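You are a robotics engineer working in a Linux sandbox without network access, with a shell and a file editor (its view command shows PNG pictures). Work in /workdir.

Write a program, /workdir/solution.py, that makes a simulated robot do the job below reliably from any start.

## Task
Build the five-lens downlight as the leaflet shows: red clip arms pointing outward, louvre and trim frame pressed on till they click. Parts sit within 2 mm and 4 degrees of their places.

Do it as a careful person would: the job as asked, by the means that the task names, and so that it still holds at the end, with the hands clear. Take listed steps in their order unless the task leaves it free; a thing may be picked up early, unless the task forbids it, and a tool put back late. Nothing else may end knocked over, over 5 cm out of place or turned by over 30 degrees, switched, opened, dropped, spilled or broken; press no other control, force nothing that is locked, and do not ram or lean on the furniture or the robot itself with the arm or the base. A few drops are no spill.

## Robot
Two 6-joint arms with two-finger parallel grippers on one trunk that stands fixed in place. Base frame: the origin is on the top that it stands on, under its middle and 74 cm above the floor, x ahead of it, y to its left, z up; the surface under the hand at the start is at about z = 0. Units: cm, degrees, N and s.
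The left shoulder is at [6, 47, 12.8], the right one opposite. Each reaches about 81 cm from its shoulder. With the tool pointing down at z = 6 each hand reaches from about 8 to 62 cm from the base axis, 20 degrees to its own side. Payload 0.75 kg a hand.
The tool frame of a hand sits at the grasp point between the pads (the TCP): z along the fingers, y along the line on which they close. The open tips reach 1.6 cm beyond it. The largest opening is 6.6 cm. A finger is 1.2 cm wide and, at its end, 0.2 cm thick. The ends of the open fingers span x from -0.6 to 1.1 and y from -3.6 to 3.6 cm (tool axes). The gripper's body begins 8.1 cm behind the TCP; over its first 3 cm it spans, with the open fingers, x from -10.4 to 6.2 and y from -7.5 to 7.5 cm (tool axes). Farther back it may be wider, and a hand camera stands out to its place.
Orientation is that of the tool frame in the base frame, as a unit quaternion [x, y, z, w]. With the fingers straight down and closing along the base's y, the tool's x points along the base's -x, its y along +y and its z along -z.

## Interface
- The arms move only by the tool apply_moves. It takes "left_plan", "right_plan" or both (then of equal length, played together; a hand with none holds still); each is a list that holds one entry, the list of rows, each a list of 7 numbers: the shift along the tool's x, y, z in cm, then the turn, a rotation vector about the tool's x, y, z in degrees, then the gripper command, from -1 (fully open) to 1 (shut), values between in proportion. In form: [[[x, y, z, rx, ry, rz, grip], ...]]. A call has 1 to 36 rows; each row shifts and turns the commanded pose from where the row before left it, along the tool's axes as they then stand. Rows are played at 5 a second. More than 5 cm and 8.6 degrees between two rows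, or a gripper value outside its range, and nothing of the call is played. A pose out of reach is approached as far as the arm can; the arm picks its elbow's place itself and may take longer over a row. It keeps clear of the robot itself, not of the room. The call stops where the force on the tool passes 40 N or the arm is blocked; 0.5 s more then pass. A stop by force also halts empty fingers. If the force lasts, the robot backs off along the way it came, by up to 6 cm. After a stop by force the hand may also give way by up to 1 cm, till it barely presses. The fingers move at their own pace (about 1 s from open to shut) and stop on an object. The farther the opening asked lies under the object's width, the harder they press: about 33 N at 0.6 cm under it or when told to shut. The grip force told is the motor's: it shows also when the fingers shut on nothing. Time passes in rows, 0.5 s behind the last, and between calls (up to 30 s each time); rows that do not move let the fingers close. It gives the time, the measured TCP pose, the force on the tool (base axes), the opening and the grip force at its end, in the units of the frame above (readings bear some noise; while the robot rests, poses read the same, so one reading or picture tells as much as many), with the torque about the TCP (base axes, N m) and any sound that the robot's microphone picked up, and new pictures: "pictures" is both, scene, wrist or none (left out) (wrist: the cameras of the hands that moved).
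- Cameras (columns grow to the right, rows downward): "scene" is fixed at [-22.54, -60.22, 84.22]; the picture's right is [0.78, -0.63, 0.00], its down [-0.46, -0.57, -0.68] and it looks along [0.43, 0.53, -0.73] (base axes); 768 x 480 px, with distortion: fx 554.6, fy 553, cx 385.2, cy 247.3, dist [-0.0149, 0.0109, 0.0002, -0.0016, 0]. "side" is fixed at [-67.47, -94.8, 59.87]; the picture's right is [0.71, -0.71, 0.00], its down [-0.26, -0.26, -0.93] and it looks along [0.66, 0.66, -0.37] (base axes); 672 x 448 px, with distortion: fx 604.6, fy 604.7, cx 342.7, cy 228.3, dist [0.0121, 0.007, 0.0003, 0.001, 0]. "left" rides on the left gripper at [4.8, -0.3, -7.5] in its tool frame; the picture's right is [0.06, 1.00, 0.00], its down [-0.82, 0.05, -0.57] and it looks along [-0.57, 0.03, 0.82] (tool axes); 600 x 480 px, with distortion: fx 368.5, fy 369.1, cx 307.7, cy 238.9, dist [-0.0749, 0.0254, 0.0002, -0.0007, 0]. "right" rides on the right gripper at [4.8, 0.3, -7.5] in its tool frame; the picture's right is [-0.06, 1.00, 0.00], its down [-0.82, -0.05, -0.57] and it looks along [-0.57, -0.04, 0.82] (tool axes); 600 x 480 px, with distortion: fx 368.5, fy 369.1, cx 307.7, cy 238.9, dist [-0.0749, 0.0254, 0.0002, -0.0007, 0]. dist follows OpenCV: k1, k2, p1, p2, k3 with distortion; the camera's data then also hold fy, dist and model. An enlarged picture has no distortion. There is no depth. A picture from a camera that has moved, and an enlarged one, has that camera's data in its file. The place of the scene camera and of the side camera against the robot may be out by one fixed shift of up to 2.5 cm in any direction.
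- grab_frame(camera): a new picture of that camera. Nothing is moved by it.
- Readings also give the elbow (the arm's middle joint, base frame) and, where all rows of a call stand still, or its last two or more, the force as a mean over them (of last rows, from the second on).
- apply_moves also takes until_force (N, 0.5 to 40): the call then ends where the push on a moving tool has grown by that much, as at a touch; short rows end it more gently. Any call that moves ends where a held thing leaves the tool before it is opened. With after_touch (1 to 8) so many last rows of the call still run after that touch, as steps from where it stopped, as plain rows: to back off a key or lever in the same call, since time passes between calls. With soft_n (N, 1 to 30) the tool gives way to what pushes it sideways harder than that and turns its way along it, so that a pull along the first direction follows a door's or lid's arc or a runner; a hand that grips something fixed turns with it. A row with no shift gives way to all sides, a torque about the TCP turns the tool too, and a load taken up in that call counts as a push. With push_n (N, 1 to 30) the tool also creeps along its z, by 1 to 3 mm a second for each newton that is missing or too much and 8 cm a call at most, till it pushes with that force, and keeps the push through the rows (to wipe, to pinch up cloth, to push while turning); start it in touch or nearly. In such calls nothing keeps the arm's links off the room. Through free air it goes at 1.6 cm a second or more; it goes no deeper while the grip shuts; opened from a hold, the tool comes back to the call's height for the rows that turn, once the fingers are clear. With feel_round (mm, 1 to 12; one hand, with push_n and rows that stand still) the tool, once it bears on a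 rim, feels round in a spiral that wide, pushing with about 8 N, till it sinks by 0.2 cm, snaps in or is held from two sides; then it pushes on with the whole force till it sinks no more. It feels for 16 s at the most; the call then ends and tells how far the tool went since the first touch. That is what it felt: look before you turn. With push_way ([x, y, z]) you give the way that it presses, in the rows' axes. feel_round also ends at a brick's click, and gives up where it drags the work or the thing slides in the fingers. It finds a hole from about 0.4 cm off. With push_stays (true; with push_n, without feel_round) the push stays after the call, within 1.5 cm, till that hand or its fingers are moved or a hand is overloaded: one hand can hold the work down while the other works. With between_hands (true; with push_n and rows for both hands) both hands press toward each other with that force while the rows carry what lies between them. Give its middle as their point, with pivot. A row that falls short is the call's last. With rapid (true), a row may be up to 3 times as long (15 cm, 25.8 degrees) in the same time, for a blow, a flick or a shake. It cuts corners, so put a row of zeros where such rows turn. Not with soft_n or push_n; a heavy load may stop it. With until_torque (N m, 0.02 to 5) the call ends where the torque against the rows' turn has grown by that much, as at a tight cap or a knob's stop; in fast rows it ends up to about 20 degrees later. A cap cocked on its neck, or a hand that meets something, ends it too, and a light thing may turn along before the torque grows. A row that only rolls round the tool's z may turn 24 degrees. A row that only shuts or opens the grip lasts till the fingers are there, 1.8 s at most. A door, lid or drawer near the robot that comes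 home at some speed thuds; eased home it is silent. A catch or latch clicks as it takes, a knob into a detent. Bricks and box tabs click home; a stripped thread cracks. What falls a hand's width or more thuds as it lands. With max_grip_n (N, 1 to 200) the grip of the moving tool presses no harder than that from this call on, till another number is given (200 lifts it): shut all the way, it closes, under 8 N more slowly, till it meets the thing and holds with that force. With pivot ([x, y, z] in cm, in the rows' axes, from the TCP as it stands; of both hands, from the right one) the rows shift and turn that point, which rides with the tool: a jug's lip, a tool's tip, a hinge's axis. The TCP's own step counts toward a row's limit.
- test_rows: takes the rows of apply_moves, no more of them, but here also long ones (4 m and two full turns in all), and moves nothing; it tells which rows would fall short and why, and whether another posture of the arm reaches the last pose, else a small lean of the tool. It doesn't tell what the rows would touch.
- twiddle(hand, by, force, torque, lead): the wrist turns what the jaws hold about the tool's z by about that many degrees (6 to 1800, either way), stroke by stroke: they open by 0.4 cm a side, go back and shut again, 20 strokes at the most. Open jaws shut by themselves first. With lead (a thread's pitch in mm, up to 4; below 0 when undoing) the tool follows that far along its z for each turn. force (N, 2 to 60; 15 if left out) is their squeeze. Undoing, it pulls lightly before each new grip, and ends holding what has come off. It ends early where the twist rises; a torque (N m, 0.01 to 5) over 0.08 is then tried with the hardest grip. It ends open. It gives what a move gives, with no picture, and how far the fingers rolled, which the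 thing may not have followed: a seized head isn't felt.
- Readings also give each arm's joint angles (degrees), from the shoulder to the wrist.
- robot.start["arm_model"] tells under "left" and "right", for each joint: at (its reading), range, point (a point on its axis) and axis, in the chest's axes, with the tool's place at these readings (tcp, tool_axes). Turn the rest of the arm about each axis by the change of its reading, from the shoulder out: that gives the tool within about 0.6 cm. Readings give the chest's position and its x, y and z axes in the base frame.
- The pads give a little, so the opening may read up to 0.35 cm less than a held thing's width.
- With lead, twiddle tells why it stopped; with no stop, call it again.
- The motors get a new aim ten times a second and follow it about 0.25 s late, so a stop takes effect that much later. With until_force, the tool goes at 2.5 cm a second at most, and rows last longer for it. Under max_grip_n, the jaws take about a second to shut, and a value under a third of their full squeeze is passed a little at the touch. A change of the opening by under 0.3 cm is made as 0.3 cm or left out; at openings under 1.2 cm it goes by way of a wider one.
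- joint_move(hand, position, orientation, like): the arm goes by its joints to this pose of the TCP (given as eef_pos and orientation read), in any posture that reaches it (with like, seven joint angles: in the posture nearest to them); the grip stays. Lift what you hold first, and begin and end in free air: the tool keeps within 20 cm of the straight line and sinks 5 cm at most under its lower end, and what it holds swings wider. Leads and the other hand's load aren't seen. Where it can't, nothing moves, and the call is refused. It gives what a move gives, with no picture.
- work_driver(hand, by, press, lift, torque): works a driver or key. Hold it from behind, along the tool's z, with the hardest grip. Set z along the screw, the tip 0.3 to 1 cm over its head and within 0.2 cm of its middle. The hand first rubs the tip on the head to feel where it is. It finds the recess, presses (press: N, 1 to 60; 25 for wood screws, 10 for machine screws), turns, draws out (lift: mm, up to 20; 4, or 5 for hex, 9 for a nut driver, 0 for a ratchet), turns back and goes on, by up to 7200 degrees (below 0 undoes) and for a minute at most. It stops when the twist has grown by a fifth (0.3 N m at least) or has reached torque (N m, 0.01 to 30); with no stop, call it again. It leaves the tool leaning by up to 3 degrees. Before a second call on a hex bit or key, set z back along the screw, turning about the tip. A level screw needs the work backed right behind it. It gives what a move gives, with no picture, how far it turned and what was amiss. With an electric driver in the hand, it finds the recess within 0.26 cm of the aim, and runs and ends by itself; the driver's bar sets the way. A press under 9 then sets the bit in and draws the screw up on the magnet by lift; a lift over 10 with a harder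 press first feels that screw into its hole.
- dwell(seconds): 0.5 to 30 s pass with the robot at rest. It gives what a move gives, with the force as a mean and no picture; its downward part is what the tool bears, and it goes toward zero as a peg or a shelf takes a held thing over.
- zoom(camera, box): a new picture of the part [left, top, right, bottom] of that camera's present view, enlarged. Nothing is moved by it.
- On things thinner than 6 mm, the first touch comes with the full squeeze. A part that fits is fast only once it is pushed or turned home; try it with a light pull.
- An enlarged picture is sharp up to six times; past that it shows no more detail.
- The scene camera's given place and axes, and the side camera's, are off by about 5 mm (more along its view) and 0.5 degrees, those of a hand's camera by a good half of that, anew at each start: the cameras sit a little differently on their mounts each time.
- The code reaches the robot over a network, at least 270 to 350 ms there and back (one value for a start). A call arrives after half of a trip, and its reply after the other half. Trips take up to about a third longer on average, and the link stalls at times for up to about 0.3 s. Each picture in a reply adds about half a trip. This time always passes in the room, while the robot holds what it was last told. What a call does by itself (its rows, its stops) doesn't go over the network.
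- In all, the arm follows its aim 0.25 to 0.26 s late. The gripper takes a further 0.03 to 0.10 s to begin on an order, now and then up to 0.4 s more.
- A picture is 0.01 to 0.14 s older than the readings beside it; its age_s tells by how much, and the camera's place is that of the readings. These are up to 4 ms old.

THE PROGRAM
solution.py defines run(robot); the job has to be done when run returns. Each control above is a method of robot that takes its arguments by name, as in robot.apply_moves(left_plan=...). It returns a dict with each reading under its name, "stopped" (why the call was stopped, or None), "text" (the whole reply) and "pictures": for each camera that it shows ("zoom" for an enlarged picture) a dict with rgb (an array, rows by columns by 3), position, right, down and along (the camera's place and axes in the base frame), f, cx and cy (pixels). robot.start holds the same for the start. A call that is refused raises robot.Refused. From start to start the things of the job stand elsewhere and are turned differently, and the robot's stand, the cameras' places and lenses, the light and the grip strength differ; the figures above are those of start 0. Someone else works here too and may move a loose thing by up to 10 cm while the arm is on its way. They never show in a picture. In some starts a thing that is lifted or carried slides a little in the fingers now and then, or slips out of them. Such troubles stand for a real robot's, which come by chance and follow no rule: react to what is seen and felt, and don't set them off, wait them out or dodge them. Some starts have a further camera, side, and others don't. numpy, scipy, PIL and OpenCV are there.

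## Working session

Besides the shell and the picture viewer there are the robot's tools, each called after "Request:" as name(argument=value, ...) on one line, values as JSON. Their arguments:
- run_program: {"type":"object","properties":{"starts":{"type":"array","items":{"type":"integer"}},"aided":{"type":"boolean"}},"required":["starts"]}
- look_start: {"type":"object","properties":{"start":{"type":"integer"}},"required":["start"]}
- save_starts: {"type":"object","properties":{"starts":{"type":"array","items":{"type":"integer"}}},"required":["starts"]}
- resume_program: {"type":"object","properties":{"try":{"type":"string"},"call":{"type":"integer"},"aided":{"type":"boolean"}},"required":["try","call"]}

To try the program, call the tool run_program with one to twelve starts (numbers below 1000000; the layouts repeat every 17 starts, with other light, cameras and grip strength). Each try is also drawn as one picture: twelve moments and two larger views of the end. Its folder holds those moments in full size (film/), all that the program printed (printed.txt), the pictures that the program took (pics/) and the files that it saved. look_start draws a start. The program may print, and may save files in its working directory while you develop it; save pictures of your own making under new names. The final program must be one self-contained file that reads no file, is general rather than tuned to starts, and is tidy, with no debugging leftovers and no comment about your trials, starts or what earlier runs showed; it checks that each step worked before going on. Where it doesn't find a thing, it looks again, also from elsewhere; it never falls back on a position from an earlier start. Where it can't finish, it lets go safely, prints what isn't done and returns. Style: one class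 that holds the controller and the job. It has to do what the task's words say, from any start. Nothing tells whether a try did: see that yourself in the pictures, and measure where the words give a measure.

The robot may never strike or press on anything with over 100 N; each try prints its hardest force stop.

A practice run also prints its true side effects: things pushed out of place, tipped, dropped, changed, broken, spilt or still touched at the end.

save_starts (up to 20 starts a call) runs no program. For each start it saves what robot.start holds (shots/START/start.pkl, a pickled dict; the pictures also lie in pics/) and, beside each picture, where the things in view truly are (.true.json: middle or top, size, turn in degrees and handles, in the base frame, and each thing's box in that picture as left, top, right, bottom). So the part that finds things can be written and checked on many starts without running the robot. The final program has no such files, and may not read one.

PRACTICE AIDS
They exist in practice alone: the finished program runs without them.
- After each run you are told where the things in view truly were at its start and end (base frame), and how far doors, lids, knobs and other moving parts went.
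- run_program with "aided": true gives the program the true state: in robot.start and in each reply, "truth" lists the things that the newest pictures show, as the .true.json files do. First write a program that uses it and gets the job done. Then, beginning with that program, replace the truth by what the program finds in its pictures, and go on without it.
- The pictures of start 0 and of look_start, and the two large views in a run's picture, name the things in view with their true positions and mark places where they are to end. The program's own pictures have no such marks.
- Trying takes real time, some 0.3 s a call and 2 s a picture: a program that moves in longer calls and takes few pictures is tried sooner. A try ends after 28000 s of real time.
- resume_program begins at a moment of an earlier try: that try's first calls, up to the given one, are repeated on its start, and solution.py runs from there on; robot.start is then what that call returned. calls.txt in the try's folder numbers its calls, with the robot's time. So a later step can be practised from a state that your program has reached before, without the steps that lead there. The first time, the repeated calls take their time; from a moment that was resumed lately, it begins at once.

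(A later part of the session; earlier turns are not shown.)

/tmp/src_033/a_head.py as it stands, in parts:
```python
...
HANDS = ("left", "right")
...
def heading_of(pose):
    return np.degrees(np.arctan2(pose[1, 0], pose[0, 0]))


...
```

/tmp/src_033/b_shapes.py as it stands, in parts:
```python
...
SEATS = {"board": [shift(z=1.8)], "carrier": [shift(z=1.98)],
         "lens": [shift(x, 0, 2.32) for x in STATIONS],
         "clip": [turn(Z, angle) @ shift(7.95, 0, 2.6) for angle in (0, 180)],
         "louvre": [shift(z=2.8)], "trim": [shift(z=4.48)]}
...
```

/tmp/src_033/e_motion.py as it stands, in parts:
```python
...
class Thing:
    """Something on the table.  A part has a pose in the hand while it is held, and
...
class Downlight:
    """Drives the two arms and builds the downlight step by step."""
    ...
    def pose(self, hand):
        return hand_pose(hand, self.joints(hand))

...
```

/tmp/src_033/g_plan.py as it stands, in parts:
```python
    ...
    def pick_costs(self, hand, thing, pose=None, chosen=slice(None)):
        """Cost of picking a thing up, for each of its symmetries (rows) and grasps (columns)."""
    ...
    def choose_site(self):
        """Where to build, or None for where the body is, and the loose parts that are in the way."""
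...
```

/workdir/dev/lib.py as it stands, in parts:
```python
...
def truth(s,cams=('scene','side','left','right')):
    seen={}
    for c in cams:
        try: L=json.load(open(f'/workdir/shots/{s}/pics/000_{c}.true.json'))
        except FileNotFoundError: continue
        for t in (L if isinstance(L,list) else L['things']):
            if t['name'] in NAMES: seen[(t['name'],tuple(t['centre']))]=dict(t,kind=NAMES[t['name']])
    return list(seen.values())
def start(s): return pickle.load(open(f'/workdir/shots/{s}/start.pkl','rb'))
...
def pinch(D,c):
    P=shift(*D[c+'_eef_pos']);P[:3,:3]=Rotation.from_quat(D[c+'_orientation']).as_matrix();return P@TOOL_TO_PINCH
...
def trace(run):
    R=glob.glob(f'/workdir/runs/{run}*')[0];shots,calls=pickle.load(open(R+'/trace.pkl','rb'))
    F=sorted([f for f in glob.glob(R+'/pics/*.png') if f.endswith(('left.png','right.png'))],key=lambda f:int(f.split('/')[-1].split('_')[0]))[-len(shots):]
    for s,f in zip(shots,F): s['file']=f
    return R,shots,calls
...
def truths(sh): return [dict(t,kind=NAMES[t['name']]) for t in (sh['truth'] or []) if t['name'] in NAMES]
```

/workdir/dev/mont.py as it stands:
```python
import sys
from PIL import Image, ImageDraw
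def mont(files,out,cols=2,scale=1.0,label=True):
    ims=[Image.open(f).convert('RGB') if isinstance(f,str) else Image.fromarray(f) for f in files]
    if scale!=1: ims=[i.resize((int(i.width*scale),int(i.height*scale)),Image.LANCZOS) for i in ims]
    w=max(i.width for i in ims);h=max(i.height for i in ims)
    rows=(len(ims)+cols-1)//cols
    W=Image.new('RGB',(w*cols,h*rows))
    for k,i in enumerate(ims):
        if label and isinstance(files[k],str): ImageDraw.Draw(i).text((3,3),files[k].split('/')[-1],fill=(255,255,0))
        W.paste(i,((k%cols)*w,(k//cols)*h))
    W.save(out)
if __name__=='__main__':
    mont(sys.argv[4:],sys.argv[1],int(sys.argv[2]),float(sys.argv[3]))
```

```bash
cd /workdir && cat dev/src/c_vision.py dev/src/d_search.py; cat dev/mk.sh; ls dev; cat dev/wrap*.py 2>/dev/null | head -80
```

```text
# ----------------------------------------------------------------------- vision

OPPONENTS = np.array([[1, 1, 1], [-3, 6, -3], [3, 0, -3]], np.float32) / 3


def camera_pose(picture):
    axes = np.array([picture["right"], picture["down"], picture["along"]]).T
    camera = shift(*picture["position"])
    camera[:3, :3] = Rotation.from_matrix(axes).as_matrix()
    return camera


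def make_view(picture, camera):
    """A picture with its camera's pose and a mask of the pixels that may be used."""
    rgb = np.asarray(picture["rgb"], np.float32)
    free = np.zeros(rgb.shape[:2], np.uint8)
    free[3:-3, 3:-3] = 1
    soft = cv2.GaussianBlur(rgb, (0, 0), 2.2) @ OPPONENTS.T
    slopes = np.stack([cv2.Sobel(soft, -1, 1, 0), cv2.Sobel(soft, -1, 0, 1)], 2) / 8
    return SimpleNamespace(
        camera=camera, rgb=cv2.GaussianBlur(rgb, (0, 0), 0.7), free=free, classes=None,
        slopes=slopes / (norm(slopes, axis=(2, 3), keepdims=True) + 4),
        focal=np.array([picture["f"], picture.get("fy", picture["f"])]),
        centre=np.array([picture["cx"], picture["cy"]]), lens=picture.get("dist", np.zeros(5)))


def project(view, points):
    """Pixels of points in the base frame; those behind the camera fall far outside."""
    x, y, z = np.moveaxis((points - view.camera[:3, 3]) @ view.camera[:3, :3], -1, 0)
    z = np.maximum(z, 1e-3)
    x, y = x / z, y / z
    k1, k2, p1, p2 = view.lens[:4]
    r2 = np.minimum(x * x + y * y, 2.0)
    gain = 1 + k1 * r2 + k2 * r2 * r2
    flat = np.stack([x * gain + 2 * p1 * x * y + p2 * (r2 + 2 * x * x),
                     y * gain + 2 * p2 * x * y + p1 * (r2 + 2 * y * y)], -1)
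    return np.clip(flat, -20, 20) * view.focal + view.centre


def pixel_index(view, pixels):
    """Row and column of each pixel, held within the picture."""
    rows, columns = view.free.shape
    return (np.clip(pixels[..., 1] + 0.5, 0, rows - 1).astype(int),
            np.clip(pixels[..., 0] + 0.5, 0, columns - 1).astype(int))


def shows(view, points):
    return view.free[pixel_index(view, project(view, points))] > 0


def masked(view, solids, margin=4):
    """The view without the pixels that convex solids (corners in the base frame) cover."""
    free = view.free.copy()
    for corners in solids:
        points = np.linspace(corners[:, None], corners, 5).reshape(-1, 3)
        points = points[(points - view.camera[:3, 3]) @ view.camera[:3, 2] > 1]
        if len(points):
            hull = cv2.convexHull(project(view, points).round().astype(np.int32))
            cv2.fillConvexPoly(free, hull, 0)
            cv2.polylines(free, [hull], True, 0, 2 * margin)
    return SimpleNamespace(**{**vars(view), "free": free, "classes": None})


def outline(view, shape, pose, others=()):
    """The edge points of a shape that the view should show, with their steps in colour."""
    eye = view.camera[:3, 3]
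    sight = shape.points - carry(inv(pose), eye[None])
    first, second = ((normal * sight).sum(1) < 0 for normal in shape.normals)
    sharp = (shape.normals[0] * shape.normals[1]).sum(1) < 0.6
    index = np.flatnonzero((first != second) | (first & sharp))
    in_picture = shows(view, carry(pose, shape.points[index]))
    index = index[in_picture]
    rays = carry(pose, shape.points[index]) - eye
    across = np.cross(rays, shape.tangents[index] @ pose[:3, :3].T)
    broadside = norm(across, axis=1) > 0.2 * norm(rays, axis=1)
    across *= (norm(rays, axis=1) / (norm(across, axis=1) + 1e-9) / view.focal[0])[:, None]
    pairs = np.vstack([rays + across, rays - across])
    depth = np.full(len(pairs), np.inf)
    paint, shadow = np.full(len(pairs), GREEN), np.full(len(pairs), 18.0)
    for thing, where in [(shape, pose), *others]:
        reach, face = cast(thing, where, eye, pairs)
        nearer = reach < depth
        depth[nearer], face = reach[nearer], face[nearer]
        paint[nearer] = thing.colours[face]
        shadow[nearer] = 32 * (1 - np.maximum(thing.planes[face, :3] @ where[2, :3], 0))
    if norm(pose[:3, 3] - eye) > 27:  # from afar a lens is plain white
        paint[paint == GLASS] = WHITE
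    step = np.subtract(*np.split(PALETTE[paint] - shadow[:, None], 2))
    shown = np.abs(np.minimum(*np.split(depth, 2)) - 1) < 0.02
    keep = shown & broadside & (norm(step, axis=1) > 8)
    index, spots = index[keep], rays[keep] + eye
    pixels = project(view, spots)
    along = project(view, spots + 1e-3 * shape.tangents[index] @ pose[:3, :3].T) - pixels
    normal = along[:, ::-1] * [1, -1] / norm(along, axis=1)[:, None]
    normal *= np.sign(((project(view, spots + across[keep]) - pixels) * normal).sum(1))[:, None]
    # Close by, glass may look lighter or darker than its surroundings: a step of unknown sign.
    contrast = np.c_[step[keep] @ OPPONENTS.T, np.zeros(len(index))]
    unsure = (np.maximum(*np.split(paint, 2))[keep] == GLASS) & (np.abs(contrast[:, 0]) < 110)
    contrast[unsure, 3], contrast[unsure, 0] = 20 + 0.6 * np.abs(contrast[unsure, 0]), 0
    contrast[unsure & (norm(contrast[:, 1:3], axis=1) < 25), 1:3] = 0
    weight = np.clip(norm(contrast, axis=1) / 120, 0.2, 1)
    hue = contrast / norm(contrast, axis=1)[:, None]
    crosswise = np.abs(shape.tangents[index, X]) < 0.7  # these few alone fix a long part lengthwise
    weight[crosswise] *= np.clip(0.5 * weight[~crosswise].sum() / (weight[crosswise].sum() + 1), 1, 4)
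    return SimpleNamespace(points=shape.points[index], normal=normal, share=in_picture.mean(),
                           hue=hue[:, :3], unsigned=hue[:, 3], weight=weight)


def edge_offsets(view, edges, pixels, reach):
    """How far along its normal each expected edge is found, and how strong it is there."""
    span = np.arange(-reach - 1, reach + 1.01, 0.5)
    lines = (pixels[:, None] + edges.normal[:, None] * span[:, None]).astype(np.float32)
    profile = cv2.remap(view.rgb, lines, None, cv2.INTER_LINEAR, borderMode=cv2.BORDER_REPLICATE)
    slope = profile[:, 2:] - profile[:, :-2]
    size, hue = norm(slope, axis=2), slope @ OPPONENTS.T
    alike = (hue * edges.hue[:, None]).sum(2) >= 0.1 * norm(hue, axis=2) * (edges.unsigned == 0)[:, None]
    before, here, after = size[:, :-2], size[:, 1:-1], size[:, 2:]
    peak = (here >= after) & (here > before) & alike[:, 1:-1]
    peak &= view.free[pixel_index(view, lines[:, 2:-2])] > 0
    score = peak * np.sqrt(here) * np.exp(-(span[2:-2] / reach) ** 2)
    best = np.arange(len(score)), score.argmax(1)
    bend = before[best] - 2 * here[best] + after[best] - 1e-6
    offset = span[2:-2][best[1]] + 0.25 * np.clip((before[best] - after[best]) / bend, -1, 1)
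    return offset, np.clip((here[best] - 2) / (1 + 0.08 * profile.mean((1, 2))), 0, 1) * peak[best]


def fit(view, shape, pose, others=(), reaches=(7, 5, 4, 3, 2, 2), spread=(2.0, 4.0), firm=None):
    """Fit a pose to the picture's edges.  It strays from the given one by about spread
    (cm, degrees) where they say little, and along the vector firm by about that vector's
    length.  Support is the share of edges that were found."""
    start, prior = pose, np.diag(np.repeat(spread, 3) ** -2.0)
    if firm is not None:
        prior[:3, :3] += np.outer(firm, firm) / norm(firm) ** 4
    for reach in reaches:
        edges = outline(view, shape, pose, others)
        if len(edges.points) < 12:
            return SimpleNamespace(pose=start, support=0.0, share=0.0)
        spots = carry(pose, edges.points)
        pixels = project(view, spots)
        offset, strength = edge_offsets(view, edges, pixels, reach)
        slide = ((project(view, spots + 1e-4 * np.eye(3)[:, None]) - pixels) * edges.normal).sum(2).T
        rates = np.c_[slide, np.radians(np.cross(spots - pose[:3, 3], slide))] * 1e4
        step, home = np.zeros(6), between(pose, start)
        for tolerance in (1.0, 0.6, 0.4, 0.3, 0.3):
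            miss = (offset - rates @ step) / (reach * tolerance)
            weight = edges.weight * strength / (1 + miss ** 2) ** 2 / reach
            information = rates.T @ (rates * weight[:, None])
            step = np.linalg.solve(information + prior, rates.T @ (weight * offset) + prior @ home)
        pose = moved(pose, step)
    found = strength * np.exp(-(offset - rates @ step) ** 2)
    return SimpleNamespace(pose=pose, support=found @ edges.weight / edges.weight.sum(),
                           share=edges.share, covariance=inv(information + prior / 100))


def align(view, shape, pose, reach, others=(), firm=None):
    """Slide a pose across the picture, or square to the vector firm, by up to reach pixels, to
    where its edges match best.  Returns the score and the pose."""
    edges = outline(view, shape, pose, others)
    if len(edges.points) < 12:
        return -1.0, pose
    steps = np.array(list(product(range(-(reach // 3) * 3, reach + 1, 3), repeat=2)))
    some = np.linspace(0, len(edges.points) - 1, 120).astype(int)
    spots, weight = carry(pose, edges.points[some]), edges.weight[some]
    index = pixel_index(view, project(view, spots) + steps[:, None])
    slopes = np.einsum("snij,ni->snj", view.slopes[index], edges.normal[some])
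    match = (slopes * edges.hue[some]).sum(2) + np.abs(slopes[..., 0]) * edges.unsigned[some]
    match[view.free[index] == 0] = 0.1
    score = match @ weight / weight.sum() - 0.03 * (steps ** 2).sum(1) / reach ** 2
    middle, ways = spots.mean(0), null_space([view.camera[:3, Z] if firm is None else firm])
    rates = project(view, middle + 1e-3 * ways.T) - project(view, middle)
    slide = ways @ np.linalg.lstsq(rates.T * 1e3, steps[score.argmax()])[0]
    return score.max(), shift(*slide) @ pose


def variants(view, pose, headings=(0,), depths=(0,), slides=(0,)):
    """The pose turned, moved by shares of its distance from the camera, and slid lengthwise."""
    sight = pose[:3, 3] - view.camera[:3, 3]
    return [shift(*sight * depth) @ pose @ shift(slide) @ turn(Z, heading)
            for heading, depth, slide in product(headings, depths, slides)]


def locate(view, shape, guesses, reach, others=(), keep=3, **options):
    """The best fit that the most promising guesses lead to."""
    def merit(found):
        return found.support + 0.1 * found.share

    aligned = [align(view, shape, guess, reach, others, options.get("firm")) for guess in guesses]
    aligned.sort(key=lambda candidate: -candidate[0])
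    best = max((fit(view, shape, pose, others, **options) for _, pose in aligned[:keep]), key=merit)
    if shape.stations and 0.3 < best.support < 0.75:  # the fit may be out by one of five like stations
        rivals = [fit(view, shape, best.pose @ shift(side * PITCH), others, **options) for side in SIDES]
        best = max([best] + [found for found in rivals if found.support > best.support + 0.08], key=merit)
    return best


# ---------------------------------------------------------- searching the table

CELL = 0.3
UNSEEN = 0.55
TABLE_X, TABLE_Y = np.meshgrid(np.arange(-24, 68, CELL), np.arange(-66, 62, CELL), indexing="ij")


def colour_classes(view):
    """How much each pixel looks like each colour, with the green mat as white balance."""
    red, green, blue = np.moveaxis(view.rgb, -1, 0)
    mat = (green > 1.25 * red) & (green > 1.08 * blue) & (green > 40)
    balance = PALETTE[GREEN] / np.median(view.rgb[mat], 0) if mat.mean() > 0.01 else 1.0
    red, green, blue = np.moveaxis(view.rgb * np.float32(balance), -1, 0)
    light = (red + green + blue) / 3
    greenness = (green - np.maximum(red, blue)) / (light + 10)
    warmth = ((red + green) / 2 - blue) / (light + 10)
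    redness = (red - green) / (light + 10)

    def ramp(value, start, end):
        return np.clip((value - start) / (end - start), 0, 1)

    classes = np.zeros((len(PALETTE),) + light.shape, np.float32)
    classes[GREEN] = ramp(greenness, 0.06, 0.13) * ramp(light, 15, 30)
    plain = 1 - classes[GREEN]
    classes[WHITE] = plain * ramp(light, 125, 185) * ramp(warmth, 0.26, 0.16)
    classes[BLACK] = plain * ramp(light, 90, 55)
    classes[BEIGE] = ramp(warmth, 0.08, 0.16) * ramp(light, 95, 135) * ramp(redness, 0.4, 0.25)
    classes[YELLOW] = ramp(warmth, 0.14, 0.4) * ramp(light, 100, 140) * ramp(redness, 0.6, 0.4)
    classes[RED] = ramp(redness, 0.25, 0.55) * ramp((green - blue) / (light + 10), 0.5, 0.35)
    classes[GREY] = plain * ramp(light, 50, 75) * ramp(light, 200, 170) * ramp(np.abs(warmth), 0.18, 0.1)
    return classes


def classes_of(view):
    if view.classes is None:
        view.classes, view.maps = colour_classes(view), {}
        view.classes[:, view.free == 0] = UNSEEN
    return view.classes


def table_map(view, height):
    """The view's colour classes laid out on the table's grid, for things of that height.
    Cells that the view does not show hold a middling value."""
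    classes, level = classes_of(view), round(height / 0.6)
    if level not in view.maps:
        grid = np.stack([TABLE_X, TABLE_Y, np.full(TABLE_X.shape, level * 0.6)], -1)
        rows, columns = pixel_index(view, project(view, grid))
        view.maps[level] = np.ascontiguousarray(classes[:, rows, columns])
    return view.maps[level]


def template(shape):
    """Points on a shape's top by colour, and a ring of points on the ground round it."""
    size = (shape.high - shape.low)[:2]
    spacing = np.sqrt(size.prod() / 500)
    axes = [np.arange(low + spacing / 2, high, spacing) for low, high in zip(shape.low[:2], shape.high)]
    eye = np.array([0, 0, 500.0])
    rays = np.stack(np.meshgrid(*axes, [0.0]), -1).reshape(-1, 3) - eye
    reach, face = cast(shape, np.eye(4), eye, rays)
    hit = np.isfinite(reach)
    spots, colours = eye + rays[hit] * reach[hit, None], shape.colours[face[hit]]
    if BLACK in colours:  # little else shows of what lies under the louvre
        colours[colours == WHITE] = SHADE
    else:
        colours[colours == GLASS] = WHITE
    groups = {colour: spots[colours == colour] for colour in set(colours) - {STEEL, SHADE, GLASS}}
    groups = {colour: points[np.linspace(0, len(points) - 1, 37).astype(int)]
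              for colour, points in groups.items() if len(points) > 8}
    circle = cone(1, 1, 0, 0)[:20, None, :2] * (0.45 + 0.01 * size.max())
    rim = cv2.convexHull(np.float32(shape.corners[:, :2] + circle).reshape(-1, 2))[:, 0]
    rim = np.vstack([rim, rim[:1]])
    run = np.r_[0, np.cumsum(norm(np.diff(rim, axis=0), axis=1))]
    marks = np.linspace(0, run[-1], 36, endpoint=False)
    ring = np.c_[np.interp(marks, run, rim[:, 0]), np.interp(marks, run, rim[:, 1]), 0 * marks]
    return groups, ring, np.bincount(colours, minlength=len(PALETTE))[list(groups)].argmax()


def spot(view, shape, headings, count, kit=None, height=0.0):
    """The places (score, pose) where a shape's top and the ground round it match the view
    best.  The ground is the green mat, or the grey kitting board at the pose kit."""
    groups, ring, largest = template(shape)
    groups = {colour: points + [0, 0, height] for colour, points in groups.items()}
    main = list(groups)[largest]
    on_kit = 0.0
    if kit is not None:
        local = carry(inv(kit), np.stack([TABLE_X, TABLE_Y, 0 * TABLE_X], -1))
        on_kit = (np.abs(local) < shape_of("kit").high + 3).all(-1)
    levels = [table_map(view, z) for z in (0, height + shape.high[2])]
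    ground = np.max([np.maximum(level[GREEN], level[GREY] * on_kit) for level in levels], 0)
    ground = ground.astype(np.float32)
    width = int((shape.high - shape.low)[:2].min() / CELL)
    present = table_map(view, groups[main][:, 2].min())[main]
    likely = cv2.blur(np.float32((present > 0.4) & (present != np.float32(UNSEEN))), (width, width)) > 0.15
    likely &= cv2.blur(np.float32(ground > UNSEEN + 0.1), (2 * width + 6,) * 2) > 0.2
    stride = 1 + (width > 30) * 2
    likely[np.arange(likely.shape[0]) % stride > 0] = False
    likely[:, np.arange(likely.shape[1]) % stride > 0] = False
    cells = np.flatnonzero(likely)

    def mean_over(points, heading, layers):
        steps = np.round(carry(turn(Z, heading), points)[:, :2] / CELL).astype(int) @ [ground.shape[1], 1]
        return np.mean([layer.take(cells + step, mode="clip") for step, layer in zip(steps, layers)], 0)

    scores = np.zeros((len(headings), len(cells)))
    for row, heading in zip(scores, headings):
        inside = [mean_over(points, heading, [table_map(view, z)[colour] for z in points[:, 2]])
                  for colour, points in groups.items()]
        row[:] = (inside[largest] + np.mean(inside, 0)) / 2 * mean_over(ring, heading, [ground] * len(ring))
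    x, y, best, found = TABLE_X.flat[cells], TABLE_Y.flat[cells], scores.max(0), []
    while len(found) < count and best.max(initial=0) > 0.1:
        i = best.argmax()
        found.append((best[i], standing(x[i], y[i], headings[scores[:, i].argmax()], height)))
        best[np.hypot(x - x[i], y - y[i]) < max(2.0, 0.6 * shape.high[0])] = 0
    return found


def grounded(view, pose, height):
    """The pose slid along the line of sight to a height, and levelled."""
    eye = view.camera[:3, 3]
    x, y, _ = eye + (pose[:3, 3] - eye) * (eye[2] - height) / (eye[2] - pose[2, 3])
    return standing(x, y, heading_of(pose), height)


def colour_match(view, shape, pose):
    """How well the least matching colour on a shape's top shows in the view."""
    matches = []
    for colour, points in template(shape)[0].items():
        spots = carry(pose, points)
        rows, columns = pixel_index(view, project(view, spots[shows(view, spots)]))
        if len(rows) > 6:
            matches.append(classes_of(view)[colour, rows, columns].mean())
    return min(matches, default=0.0)


def find_long(view, shape, kit=None, others=(), height=0.0, facing=None):
    """Good fits of a long thing anywhere in the view.  If its ends differ, facing lists the
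    directions along which its x axis may roughly lie."""
    fits = []
    for score, pose in spot(view, shape, np.arange(0, 180, 6), 2, kit, height):
        if score > 0.3:
            cut = not shows(view, carry(pose, shape.corners * 1.15)).all()
            headings = [180 * (way @ pose[:3, X] < 0) for way in facing] if facing else [0]
            guesses = variants(view, pose, headings, (-0.05, 0, 0.05), (-PITCH, 0, PITCH) if cut else (0,))
            fits.append(locate(view, shape, guesses, 9, others))
    return [found for found in fits if found.support > 0.6 and found.share > 0.45
            and abs(found.pose[2, 3] - height) < 4 and tilt_of(found.pose) < 12
            and colour_match(view, shape, found.pose) > 0.25]


# Small parts are first spotted by a mark: its shape, and where it is on the part.
MARKS = {"lens": (make_shape([(cone(1.1, 1.1, 1.5, 1.6), WHITE)]), (0, 0, 1.4)),
         "clip": (make_shape([(cone(0.65, 0.65, 0.5, 0.6), RED)]), (2.7, 0, 0.6))}
# How they may lie: the usual way first.
ATTITUDES = {"lens": [np.eye(4), turn(Y, 56)],
             "clip": [turn(Y, 31), turn(Y, 10), turn(X, 90), turn(X, -90)]}
# A lens that misses its seat may wedge askew in the hole or stay on top of the carrier.
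ASTRAY = [turn(Z, np.arange(0, 360, 30)) @ shift(x, 0, z) @ turn(Y, tilt) @ shift(z=-0.8)
          for x, z, tilt in ((-0.3, 1.4, 40), (-0.44, 1.48, 53))] + [[shift(x, 0, 0.96)] for x in (-1.1, 1.1)]


def mark_of(kind, pose):
    return carry(pose, np.array([MARKS[kind][1]]))[0, :2]


def find_small(view, kind, place, others=()):
    """The best fit of a lens or a clip whose mark is near place, a point on its ground."""
    best = None
    for attitude in ATTITUDES[kind]:
        lying = resting(kind, attitude)
        lying[:2, 3] -= mark_of(kind, lying)
        headings = np.arange(0, 360, 20 if tilt_of(attitude) else 360)
        found = locate(view, shape_of(kind), shift(*place) @ turn(Z, headings) @ lying, 9, others,
                       reaches=(5, 4, 3, 2, 2), spread=(0.7, 3))
        if best is None or found.support > best.support + 0.1:
            best = found
        if best.support > 0.85:
            break
    return best


def find_held(view, part, shape, hand, others):
    """The best fit of a part that may have slid or swung in the fingers of a hand at that pose."""
    before, step = hand @ part.in_hand, between(part.in_hand, squared(part.kind, part.in_hand))
    holds = [moved(part.in_hand, step * share) for share in ((0, 0.5, 1) if norm(step) > 6 else (0,))]
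    if part.kind == "lens":  # its outline tells too little about its tilt and distance
        sight = (before @ shift(z=1.4) - view.camera)[:3, 3]
        options = dict(spread=(0.4, 0.3), firm=0.01 * sight / norm(sight))
        across = np.cross(sight, hand[:3, Y]) / norm(sight)
        guesses = [shift(*across * x) @ hand @ hold for hold in holds for x in (-0.6, 0, 0.6)]
    else:
        options = dict(spread=(0.4, 3.0))
        guesses = [hand @ turn(Y, pitch) @ shift(x, 0, z) @ hold for hold in holds
                   for pitch, x, z in product((-20, -10, -4, 0, 4, 10, 20), (-1, 0, 1), (-0.5, 0, 0.4))]
    found = fit(view, shape, before, others, **options)
    if found.support > 0.72 and norm(between(before, found.pose)[:3]) < 0.15:
        return found
    return max(found, locate(view, shape, guesses, 15, others, keep=5, **options), key=lambda f: f.support)
cd /workdir; cat dev/src/*.py dev/${1:-x_dev}.py > solution.py
if [ -n "$2" ]; then echo "CK='$(base64 -w0 $2)'" >> solution.py; else echo "CK=None" >> solution.py; fi
python3 -c "import solution"
an1.py
an2.py
an3.py
an4.py
an5.py
an6.py
base0.py
dims.py
dims2.py
dims3.py
dims4.py
dims5.py
dims6.py
lib.py
mk.sh
mont.py
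ortho.py
plot.py
src
sub.py
t_a.py
t_b.py
t_c.py
t_cal.py
t_cast.py
t_find.py
t_hold.py
t_insp.py
t_kin.py
t_leaf.py
t_lens.py
t_lower.py
t_map.py
t_model.py
t_place.py
t_plan.py
t_small.py
t_spot.py
vis0.py
x_dev.py
x_flip.py
x_mast.py
x_survey.py
x_sync.py
```

View /workdir/runs/033_start77/film.png

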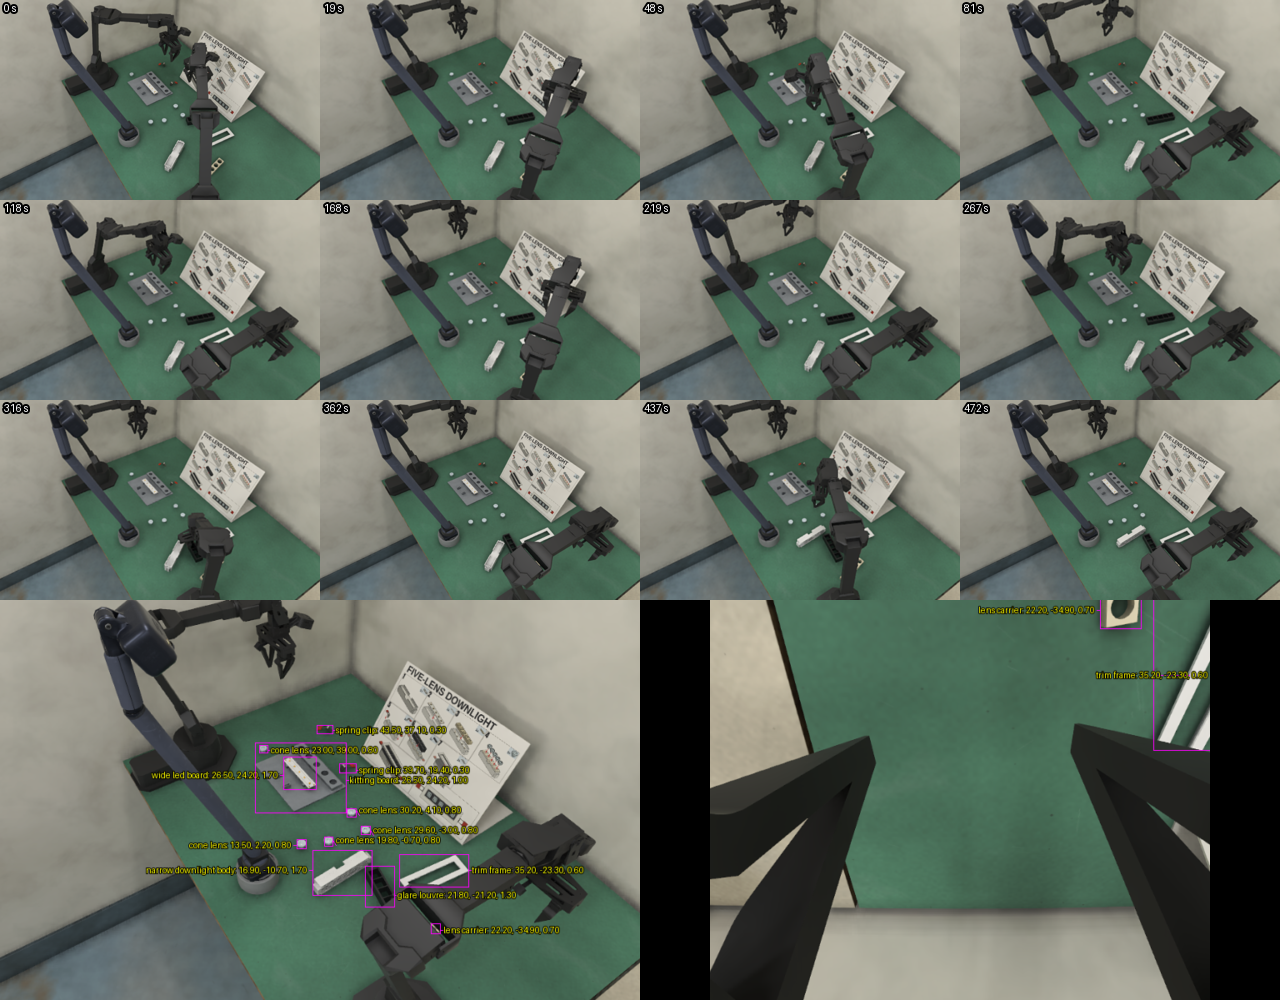

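```bash
cd /workdir && grep -l "left the tool" runs/0[23]*/log.txt | while read f; do echo == $f; grep -B4 -A3 "left the tool" $f | cut -c1-150; done; cat dev/x_dev.py
```

```text
== runs/022_start11/log.txt
73 1286s   track trim 0.91 [ 0.04 -0.01 -0.02  0.67  0.08  0.06]
76 1290s   track trim 0.81 [-0.   -0.03 -0.02  0.11 -0.08 -0.06]
84 1302s   hold 0.76 [ 0.04  0.01  0.   -0.47  0.1  -0.04]
84 1302s in hand [  0.11  -0.01   0.48   0.38 -10.03  -0.24] 5.31
86 1302s REPLY stopped in row 5 (right hand): the held thing left the tool; the commanded pose is now the measured one ['stops so far: 2, the hardest 
86 1305s SETBACK there is no way to the body
87 1306s == add trim
91 1311s fetch trim right 1.8 [ 53.87 -35.71   0.14]
== runs/023_start11/log.txt
83 1413s   hold 0.71 0.71 [-0.    0.   -0.   -0.03  0.02  0.01]
83 1413s in hand [-0.02 -0.01  0.47  0.22  0.53 -0.1 ] 5.31
86 1417s   hold 0.72 0.72 [-0.    0.   -0.   -0.03  0.02  0.  ]
86 1417s   track body 0.81 [ 0.13 -0.06  0.08  0.16  0.3  -0.44]
87 1417s REPLY stopped in row 3 (right hand): the held thing left the tool; the commanded pose is now the measured one ['stops so far: 2, the hardest 
87 1420s SETBACK the arm was stopped
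88 1422s == add trim
92 1427s fetch trim right 5.2 [29.98 -2.69  0.07]
== runs/033_start77/log.txt
122 404s   track body 0.8 [-0.05 -0.04 -0.06 -0.06 -0.25 -0.11]
124 407s   track body 0.73 [-0.    0.03  0.01  0.17  0.02 -0.15]
132 419s     refit 0.72 [ 0.01 -0.03  0.   -0.56  0.11 -0.31]
132 419s   hold 0.63 0.72 [ 0.01 -0.03  0.   -0.56  0.11 -0.31]
134 419s REPLY stopped in row 8 (right hand): the held thing left the tool; the commanded pose is now the measured one ['stopped in row 8 (right hand)
134 422s SETBACK there is no way to set the body down
145 446s SETBACK there is no room to build
147 471s cpu 276
== runs/033_start81/log.txt
43 153s   track body 0.82 [ 0.02 -0.07 -0.03  0.02  0.08  0.  ]
47 159s   track body 0.78 [ 0.01 -0.03 -0.03 -0.02 -0.01 -0.01]
55 170s     refit 0.7 [ 0.01  0.02  0.    0.34 -0.1  -0.14]
55 170s   hold 0.68 0.68 [ 0.    0.01 -0.   -0.02 -0.04 -0.1 ]
57 170s REPLY stopped in row 4 (right hand): the held thing left the tool; the commanded pose is now the measured one ['stopped in row 4 (right hand):
57 175s SETBACK there is no way to set the body down
62 182s site (array([25., -6.]), np.float64(90.0)) []
66 212s grasp [0.   0.   0.55 0.   0.   0.  ]


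import time, pickle
np.set_printoptions(precision=2,suppress=True,linewidth=190)
NAMES={'narrow downlight body':'body','wide led board':'board','lens carrier':'carrier','cone lens':'lens','spring clip':'clip','glare louvre':'louvre','trim frame':'trim','leaflet':'leaflet','kitting board':'kit'}
PROF=0
import ctypes
cv2.setNumThreads(1)
class Spy:
    def __init__(s,robot): s.r=robot;s.n=0;s.start=robot.start;s.Refused=robot.Refused;s.d=None;s.calls=[]
    def __getattr__(s,k):
        def f(**kw):
            s.n+=1;o=getattr(s.r,k)(**kw);t=o.get('text','')
            s.calls.append((s.n,k,{a:b for a,b in o.items() if a!='pictures'},{h:s.d.aim[h].copy() for h in HANDS}))
            if k=='apply_moves' and (o['stopped'] or any(w in t.lower() for w in('sound','click','thud','out of reach','heard'))):
                s.d.log('REPLY',o['stopped'],[l[:150] for l in t.split('\n') if any(w in l.lower() for w in('sound','click','thud','reach','heard','stop'))])
            return o
        return f
def run(robot):
    spy=Spy(robot);d=Downlight(spy);spy.d=d;F=open('log.txt','w')
    def log(*w): print('%d %.0fs'%(spy.n,d.state.get('time_s',0)),*w,file=F,flush=True)
    d.log=log
    rec=d.recover
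    def recover():
        import sys
        log('SETBACK',sys.exc_info()[1]);rec()
    d.recover=recover
    add=d.add
    def add2(kind):
        pickle.dump({k:v for k,v in vars(d).items() if k in('offsets','doubt','aim','aim_known','slack','opening','mount','last_seen','mislaid','balked','site')}|{'things':[dict(vars(t),held=[h for h in HANDS if d.held[h] is t]) for t in d.things]},open('ck_%d.pkl'%spy.n,'wb'));log('== add',kind);return add(kind)
    d.add=add2
    grab=d.grab;shots=[]
    def grab2(hand):
        p=grab(hand);shots.append(dict(n=spy.n,hand=hand,pose=d.pose(hand),gap=d.gap(hand),mount=d.mount.get(hand),things=[dict(vars(t),held=t is d.held[hand]) for t in d.things],picture={k:v for k,v in p.items() if k!='rgb'},truth=d.state.get('truth')));return p
    d.grab=grab2
    if CK:
        import base64
        c=pickle.loads(base64.b64decode(CK));T=c.pop('things');c.pop('held',0);c.pop('product',0);vars(d).update(c);so=list(d.product.solids)
        for t in T:
            hs=t.pop('held',[]);t=Thing(**t);d.things.append(t)
            for h in hs: d.held[h]=t
            if t.kind=='body': d.body=t
            if t.seat is not None:
                t.seat=min((s@y for s in SEATS[t.kind] for y in symmetries(t.kind,True)),key=lambda s:norm(s-t.seat));so+=[(carry(t.seat,a),k) for a,k in shape_of(t.kind).solids]
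        d.product=make_shape(so,.15);d.survey=lambda:None;se_=d.search;d.search=lambda *a:vars(d).pop("search");sub_=d.set_up_body
        def first(): d.set_up_body=sub_
        d.set_up_body=first
    if 'HOOK' in globals(): HOOK(d)
    import cProfile;pr=cProfile.Profile(time.process_time) if 0 else cProfile.Profile()
    try: pr.runcall(d.build) if PROF else d.build()
    finally:
        PROF and pr.dump_stats('prof.bin')
        log('cpu %.0f'%time.process_time());pickle.dump((shots,spy.calls),open('trace.pkl','wb'))
```

```bash
cd /workdir && grep -n -v "track\|refit\|judge\|wedged\|hold\|two sides\|entry" runs/033_start73/log.txt | cut -c1-150 | tail -50; tail -40 runs/033_start73/log.txt | cut -c1-150
```

```text
54:162 351s lowered [ 0.03  0.07  0.03 -0.79  0.21 -0.16]
55:168 363s inspect 0.78
57:168 363s == add lens
58:168 363s fetch lens left -0.8 [38.78 41.06  0.17]
59:172 370s grasp [0.   0.   0.79 0.   0.   0.  ]
64:188 396s in hand [ 0.18  0.02  0.7   0.01 -0.88 -0.  ] 2.21
80:214 436s lowered [-0.07 -0.07  0.72 -0.22 -0.15 -0.04]
81:220 448s inspect 0.81
84:220 448s == add lens
85:220 448s fetch lens left 3.2 [18.38 45.28 -0.03]
86:240 505s SETBACK there is no way to the lens
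87:240 505s == add lens
88:240 505s fetch lens left 5.8 [19.94 44.66 -0.02]
89:251 538s grasp [  0.26   0.     0.86   0.   -30.     0.  ]
94:268 568s in hand [  0.44   0.     0.84  -0.   -29.93  -0.  ] 2.21
110:289 603s lowered [0.05 0.04 0.44 0.08 0.27 0.08]
111:295 616s inspect 0.78
114:295 616s == add lens
115:295 616s fetch lens left 6.1 [ 8.03 11.29 -0.02]
116:299 623s grasp [  0.18   0.     0.82   0.   -20.     0.  ]
121:312 646s in hand [  0.38   0.01   0.64  -0.01 -20.45   0.  ] 2.24
137:332 678s lowered [-0.08 -0.08  0.6  -0.45  0.22  0.2 ]
138:338 690s inspect 0.76
141:338 690s == add lens
142:356 739s fetch lens left 92.7 [18.08 38.6   0.05]
143:360 752s grasp [  0.38   0.28   1.09  28.99 -58.37  16.74]
148:377 779s in hand [  0.35   0.37   1.32  -0.   -61.03  -0.  ] 2.08
149:377 779s SETBACK there is no room to set the lens down
150:378 782s == add lens
151:378 782s in hand [  0.35   0.37   1.32  -0.   -61.03  -0.  ] 2.08
152:378 782s SETBACK there is no room to set the lens down
153:378 782s == add lens
154:378 782s in hand [  0.35   0.37   1.32  -0.   -61.03  -0.  ] 2.08
155:378 782s SETBACK there is no room to set the lens down
156:378 782s == add lens
157:378 782s in hand [  0.35   0.37   1.32  -0.   -61.03  -0.  ] 2.08
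158:378 782s SETBACK there is no room to set the lens down
159:406 872s == add lens
160:406 872s in hand [  0.35   0.37   1.32  -0.   -61.03  -0.  ] 2.08
161:406 872s SETBACK there is no room to set the lens down
162:406 872s == add lens
163:406 872s in hand [  0.35   0.37   1.32  -0.   -61.03  -0.  ] 2.08
164:406 872s SETBACK there is no room to set the lens down
165:406 872s == add lens
166:406 872s in hand [  0.35   0.37   1.32  -0.   -61.03  -0.  ] 2.08
167:406 872s SETBACK there is no room to set the lens down
168:406 872s SETBACK there is no room to set the lens down
169:406 872s SETBACK there is no room to set the lens down
170:406 872s SETBACK there is no room to set the lens down
171:408 882s cpu 269
328 672s     refit 0.59 [-0.   -0.    0.   -0.    0.02  0.  ]
328 672s   hold 0.59 0.59 [ 0.  0.  0. -0.  0.  0.]
328 672s entry [-0.01 -0.04 -1.4  -0.19 -0.13  0.01]
332 678s     refit 0.63 [ 0.02  0.   -0.    0.   -0.01 -0.  ]
332 678s   hold 0.62 0.62 [ 0.    0.   -0.   -0.01  0.01 -0.  ]
332 678s lowered [-0.08 -0.08  0.6  -0.45  0.22  0.2 ]
338 690s inspect 0.76
338 690s judge lens 0.75 1.0 [-0.    0.02 -0.06 -0.13  0.07  0.  ]
338 690s    wedged 0.36
338 690s == add lens
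356 739s fetch lens left 92.7 [18.08 38.6   0.05]
360 752s grasp [  0.38   0.28   1.09  28.99 -58.37  16.74]
364 760s   track lens 0.81 [-0.06 -0.03 -0.   -0.15  0.04  0.01]
368 765s   track lens 0.8 [-0.03 -0.02 -0.01 -0.11  0.12  1.99]
377 779s     refit 0.34 [-0.12 -0.37 -0.06  0.    0.    0.  ]
377 779s   hold 0.12 0.34 [-0.12 -0.37 -0.06  0.    0.    0.  ]
377 779s in hand [  0.35   0.37   1.32  -0.   -61.03  -0.  ] 2.08
377 779s SETBACK there is no room to set the lens down
378 782s == add lens
378 782s in hand [  0.35   0.37   1.32  -0.   -61.03  -0.  ] 2.08
378 782s SETBACK there is no room to set the lens down
378 782s == add lens
378 782s in hand [  0.35   0.37   1.32  -0.   -61.03  -0.  ] 2.08
378 782s SETBACK there is no room to set the lens down
378 782s == add lens
378 782s in hand [  0.35   0.37   1.32  -0.   -61.03  -0.  ] 2.08
378 782s SETBACK there is no room to set the lens down
406 872s == add lens
406 872s in hand [  0.35   0.37   1.32  -0.   -61.03  -0.  ] 2.08
406 872s SETBACK there is no room to set the lens down
406 872s == add lens
406 872s in hand [  0.35   0.37   1.32  -0.   -61.03  -0.  ] 2.08
406 872s SETBACK there is no room to set the lens down
406 872s == add lens
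406 872s in hand [  0.35   0.37   1.32  -0.   -61.03  -0.  ] 2.08
406 872s SETBACK there is no room to set the lens down
406 872s SETBACK there is no room to set the lens down
406 872s SETBACK there is no room to set the lens down
406 872s SETBACK there is no room to set the lens down
408 882s cpu 269
```

```bash
cd /workdir && grep -h "SETBACK" runs/0{29,30,31,32,33}*/log.txt | sed 's/^[0-9]* [0-9]*s //' | sort | uniq -c | sort -rn; ls -d runs/0{2[5-9],3}* | wc -l; cat > /tmp/w1.py <<'E'
exec(open('/workdir/dev/lib.py').read())
for run,ns in (('033_start77',range(126,137)),('033_start81',range(50,60))):
    R,S,C=trace(run)
    for n,k,o,a in C:
        if n in ns and 'right_eef_pos' in o: print(n,k,o['time_s'],pinch(o,'right')[:3,3],o['right_finger_gap'],o['stopped'],[l for l in o['text'].split('\n') if 'heard' in l])
    for sh in S:
        if ns[0]-10<sh['n']<ns[-1]+10: print('  ',sh['n'],[(t['centre'],t['yaw'],t.get('tilt')) for t in truths(sh) if t['kind']=='body'])
E
python3 /tmp/w1.py
```

```text
     19 SETBACK the lens is not where it was
     11 SETBACK the board did not go in
     10 SETBACK there is no room to set the lens down
     10 SETBACK no lens was found
      8 SETBACK the body is not where it was
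      6 SETBACK the carrier is not where it was
      6 SETBACK the body was not found
      5 SETBACK there is no room to build
      4 SETBACK the carrier is out of reach
      3 SETBACK the trim did not go in
      3 SETBACK the body cannot be seen
      3 SETBACK the arm was stopped
      2 SETBACK there is no way to the lens
      2 SETBACK there is no way to the carrier
      2 SETBACK there is no way to set the body down
      2 SETBACK the lens is not seen in the fingers
      2 SETBACK the lens does not sit right
      2 SETBACK the clip did not go in
      2 SETBACK the carrier did not go in
      1 SETBACK the trim is out of reach
      1 SETBACK the trim is not where it was
      1 SETBACK the louvre is not where it was
      1 SETBACK the lens did not go in
      1 SETBACK the fingers missed the carrier
      1 SETBACK the clip is not where it was
      1 SETBACK the carrier cannot be gripped as planned
      1 SETBACK the arm fell short
      1 SETBACK not everything sits right after fitting the lens
50
126 apply_moves 410.3 [ 16.47 -18.46   0.68] 4.68 None []
127 apply_moves 411.6 [ 16.59 -18.23   0.78] 4.68 None []
128 apply_moves 412.8 [ 16.59 -18.18   0.79] 4.68 None []
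129 apply_moves 414.1 [ 16.45 -18.46   0.46] 4.68 None []
130 apply_moves 415.8 [ 16.43 -18.45   0.45] 3.38 None []
131 apply_moves 418.0 [ 16.46 -18.4    5.47] 3.38 None []
132 apply_moves 419.0 [ 16.47 -18.37   5.5 ] 3.38 None []
134 apply_moves 422.5 [ 22.42 -11.36   7.4 ] 2.38 stopped in row 8 (right hand): the held thing left the tool; the commanded pose is now the measured one []
135 apply_moves 424.2 [ 22.37 -11.35   9.77] 2.38 None []
136 joint_move 425.3 [ 22.35 -11.44   9.59] 2.38 None []
   122 [([12.5, -20.2, 1.4], 30.0, 0)]
   124 [([12.5, -20.2, 1.4], 30.0, 0)]
   132 [([12.5, -20.2, 6.5], 30.0, 0)]
   139 [([16.9, -10.7, 1.7], 3.0, 90)]
   145 [([16.9, -10.7, 1.7], 3.0, 90)]
50 apply_moves 163.0 [27.56 -9.7   0.72] 4.7 None []
51 apply_moves 164.3 [27.49 -9.83  0.74] 4.7 None []
52 apply_moves 165.6 [27.56 -9.91  0.48] 4.7 None []
53 apply_moves 167.1 [ 27.48 -10.06   0.35] 3.36 None []
54 apply_moves 169.3 [ 27.6  -10.16   5.23] 3.36 None []
55 apply_moves 170.3 [ 27.62 -10.13   5.26] 3.36 None []
57 apply_moves 175.0 [28.85 -6.24  6.55] 2.39 stopped in row 4 (right hand): the held thing left the tool; the commanded pose is now the measured one []
58 apply_moves 176.8 [28.89 -6.3   9.84] 2.39 None []
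59 joint_move 178.1 [28.82 -6.38  9.46] 2.39 None []
   43 [([27.2, -10.0, 1.4], 91.0, 0)]
   47 [([27.2, -10.0, 1.4], 91.0, 0)]
   55 [([27.3, -10.0, 6.3], 91.0, 0)]
   62 [([27.9, -9.4, 1.4], 89.0, 0)]
   65 [([27.9, -9.4, 1.4], 89.0, 0)]
   68 [([27.9, -9.4, 1.4], 89.0, 0)]grep: runs/031*/log.txt: No such file or directory
```

```bash
cd /workdir && cat > /tmp/w2.py <<'E'
exec(open('/workdir/dev/t_plan.py').read().split("if __name__")[0])
R,S,C=trace('033_start77')
def rebuild(s,sh):
    d=Downlight(SimpleNamespace(start=start(s%17)))
    for t in sh['things']:
        t=dict(t);hd=t.pop('held');th=Thing(**t);d.things.append(th)
        if hd: d.held[sh['hand']]=th
        if th.kind=='body': d.body=th
    return d
for n in (40,68):
    sh=[x for x in S if x['n']<=n][-1];d=rebuild(77,sh)
    print(sh['n'])
    for t in d.things: print(t.kind,t.pose[:3,3],round(heading_of(t.pose)),[round(d.pick_costs(h,t).min(),1) for h in HANDS] if t.kind in SEATS or t.kind=='body' else '')
    try: print(d.choose_site())
    except Setback as e: print(e)
for t in truth(9): print(t['kind'],t['centre'],t['yaw'])
E
python3 /tmp/w2.py
```

```text
40
leaflet [47.34  1.61  0.  ] 4 
body [63.81 18.44  0.11] -11 [np.float64(inf), np.float64(inf)]
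carrier [ 22.43 -35.03  -0.14] 9 [np.float64(inf), np.float64(0.0)]
louvre [36.18 -9.27  0.09] 163 [np.float64(9.0), np.float64(0.1)]
trim [ 35.87 -23.91  -0.13] 172 [np.float64(inf), np.float64(0.1)]
kit [26.18 24.11 -0.03] -89 
lens [30.4   4.   -0.15] 0 [np.float64(0.0), np.float64(1.3)]
lens [29.93 -3.18 -0.15] 0 [np.float64(0.4), np.float64(0.0)]
lens [19.91 -0.98  0.1 ] 0 [np.float64(1.6), np.float64(1.6)]
lens [13.62  2.11  0.14] 0 [np.float64(3.5), np.float64(4.4)]
board [26.11 23.97  1.86] 91 [np.float64(0.1), np.float64(10.4)]
clip [38.45 19.57  1.48] -2 [np.float64(2.6), np.float64(inf)]
clip [44.17 37.75  1.69] 126 [np.float64(2.5), np.float64(inf)]
there is no room to build
68
leaflet [47.22  1.51  0.  ] 2 
body [ 12.38 -19.26  -0.03] 27 [np.float64(28.9), np.float64(1.9)]
kit [26.3  24.24  0.41] -90 
carrier [ 22.26 -35.2   -0.12] 9 [np.float64(inf), np.float64(0.0)]
louvre [35.72 -9.8   0.09] 161 [np.float64(9.0), np.float64(0.1)]
trim [ 35.89 -24.24  -0.17] 171 [np.float64(inf), np.float64(0.2)]
board [26.33 24.16  1.94] 90 [np.float64(1.9), np.float64(12.2)]
lens [30.19  4.12  0.1 ] 0 [np.float64(0.0), np.float64(1.0)]
lens [29.57 -3.    0.14] 0 [np.float64(0.2), np.float64(0.0)]
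lens [19.72 -0.72  0.04] 0 [np.float64(1.7), np.float64(1.7)]
lens [13.43  2.2   0.24] 0 [np.float64(3.5), np.float64(4.5)]
clip [38.58 19.55  1.61] -4 [np.float64(2.5), np.float64(inf)]
clip [44.01 36.37  1.55] 126 [np.float64(2.5), np.float64(inf)]
lens [22.88 39.03 -0.08] 0 [np.float64(1.8), np.float64(inf)]
(array([[ 0.26, -0.97,  0.  , 37.  ],
       [ 0.97,  0.26,  0.  ,  0.  ],
       [ 0.  ,  0.  ,  1.  ,  0.  ],
       [ 0.  ,  0.  ,  0.  ,  1.  ]]), [Thing(kind='louvre', pose=array([[-0.95, -0.32, -0.01, 35.72],
       [ 0.32, -0.95, -0.01, -9.8 ],
       [-0.  , -0.02,  1.  ,  0.09],
       [ 0.  ,  0.  ,  0.  ,  1.  ]]), in_hand=None, seat=None, fast=False, seen_by=None, evidence=np.float64(0.6970377630898701), misses=0)])
body [12.5, -20.2, 1.4] 30.0
board [26.5, 24.2, 1.7] -90.0
carrier [22.2, -34.9, 0.7] -169.0
lens [23.0, 39.0, 0.8] -12.0
lens [29.6, -3.0, 0.8] -169.0
lens [30.2, 4.1, 0.8] -143.0
lens [13.5, 2.2, 0.8] 41.0
lens [19.8, -0.7, 0.8] -142.0
clip [43.5, 37.1, 0.3] 128.0
clip [39.7, 19.4, 0.3] -5.0
louvre [35.7, -9.8, 1.3] 161.0
trim [35.2, -23.3, 0.6] -6.0
leaflet [56.4, 1.6, 13.3] -88.0
kit [26.5, 24.2, 1.0] -90.0
```

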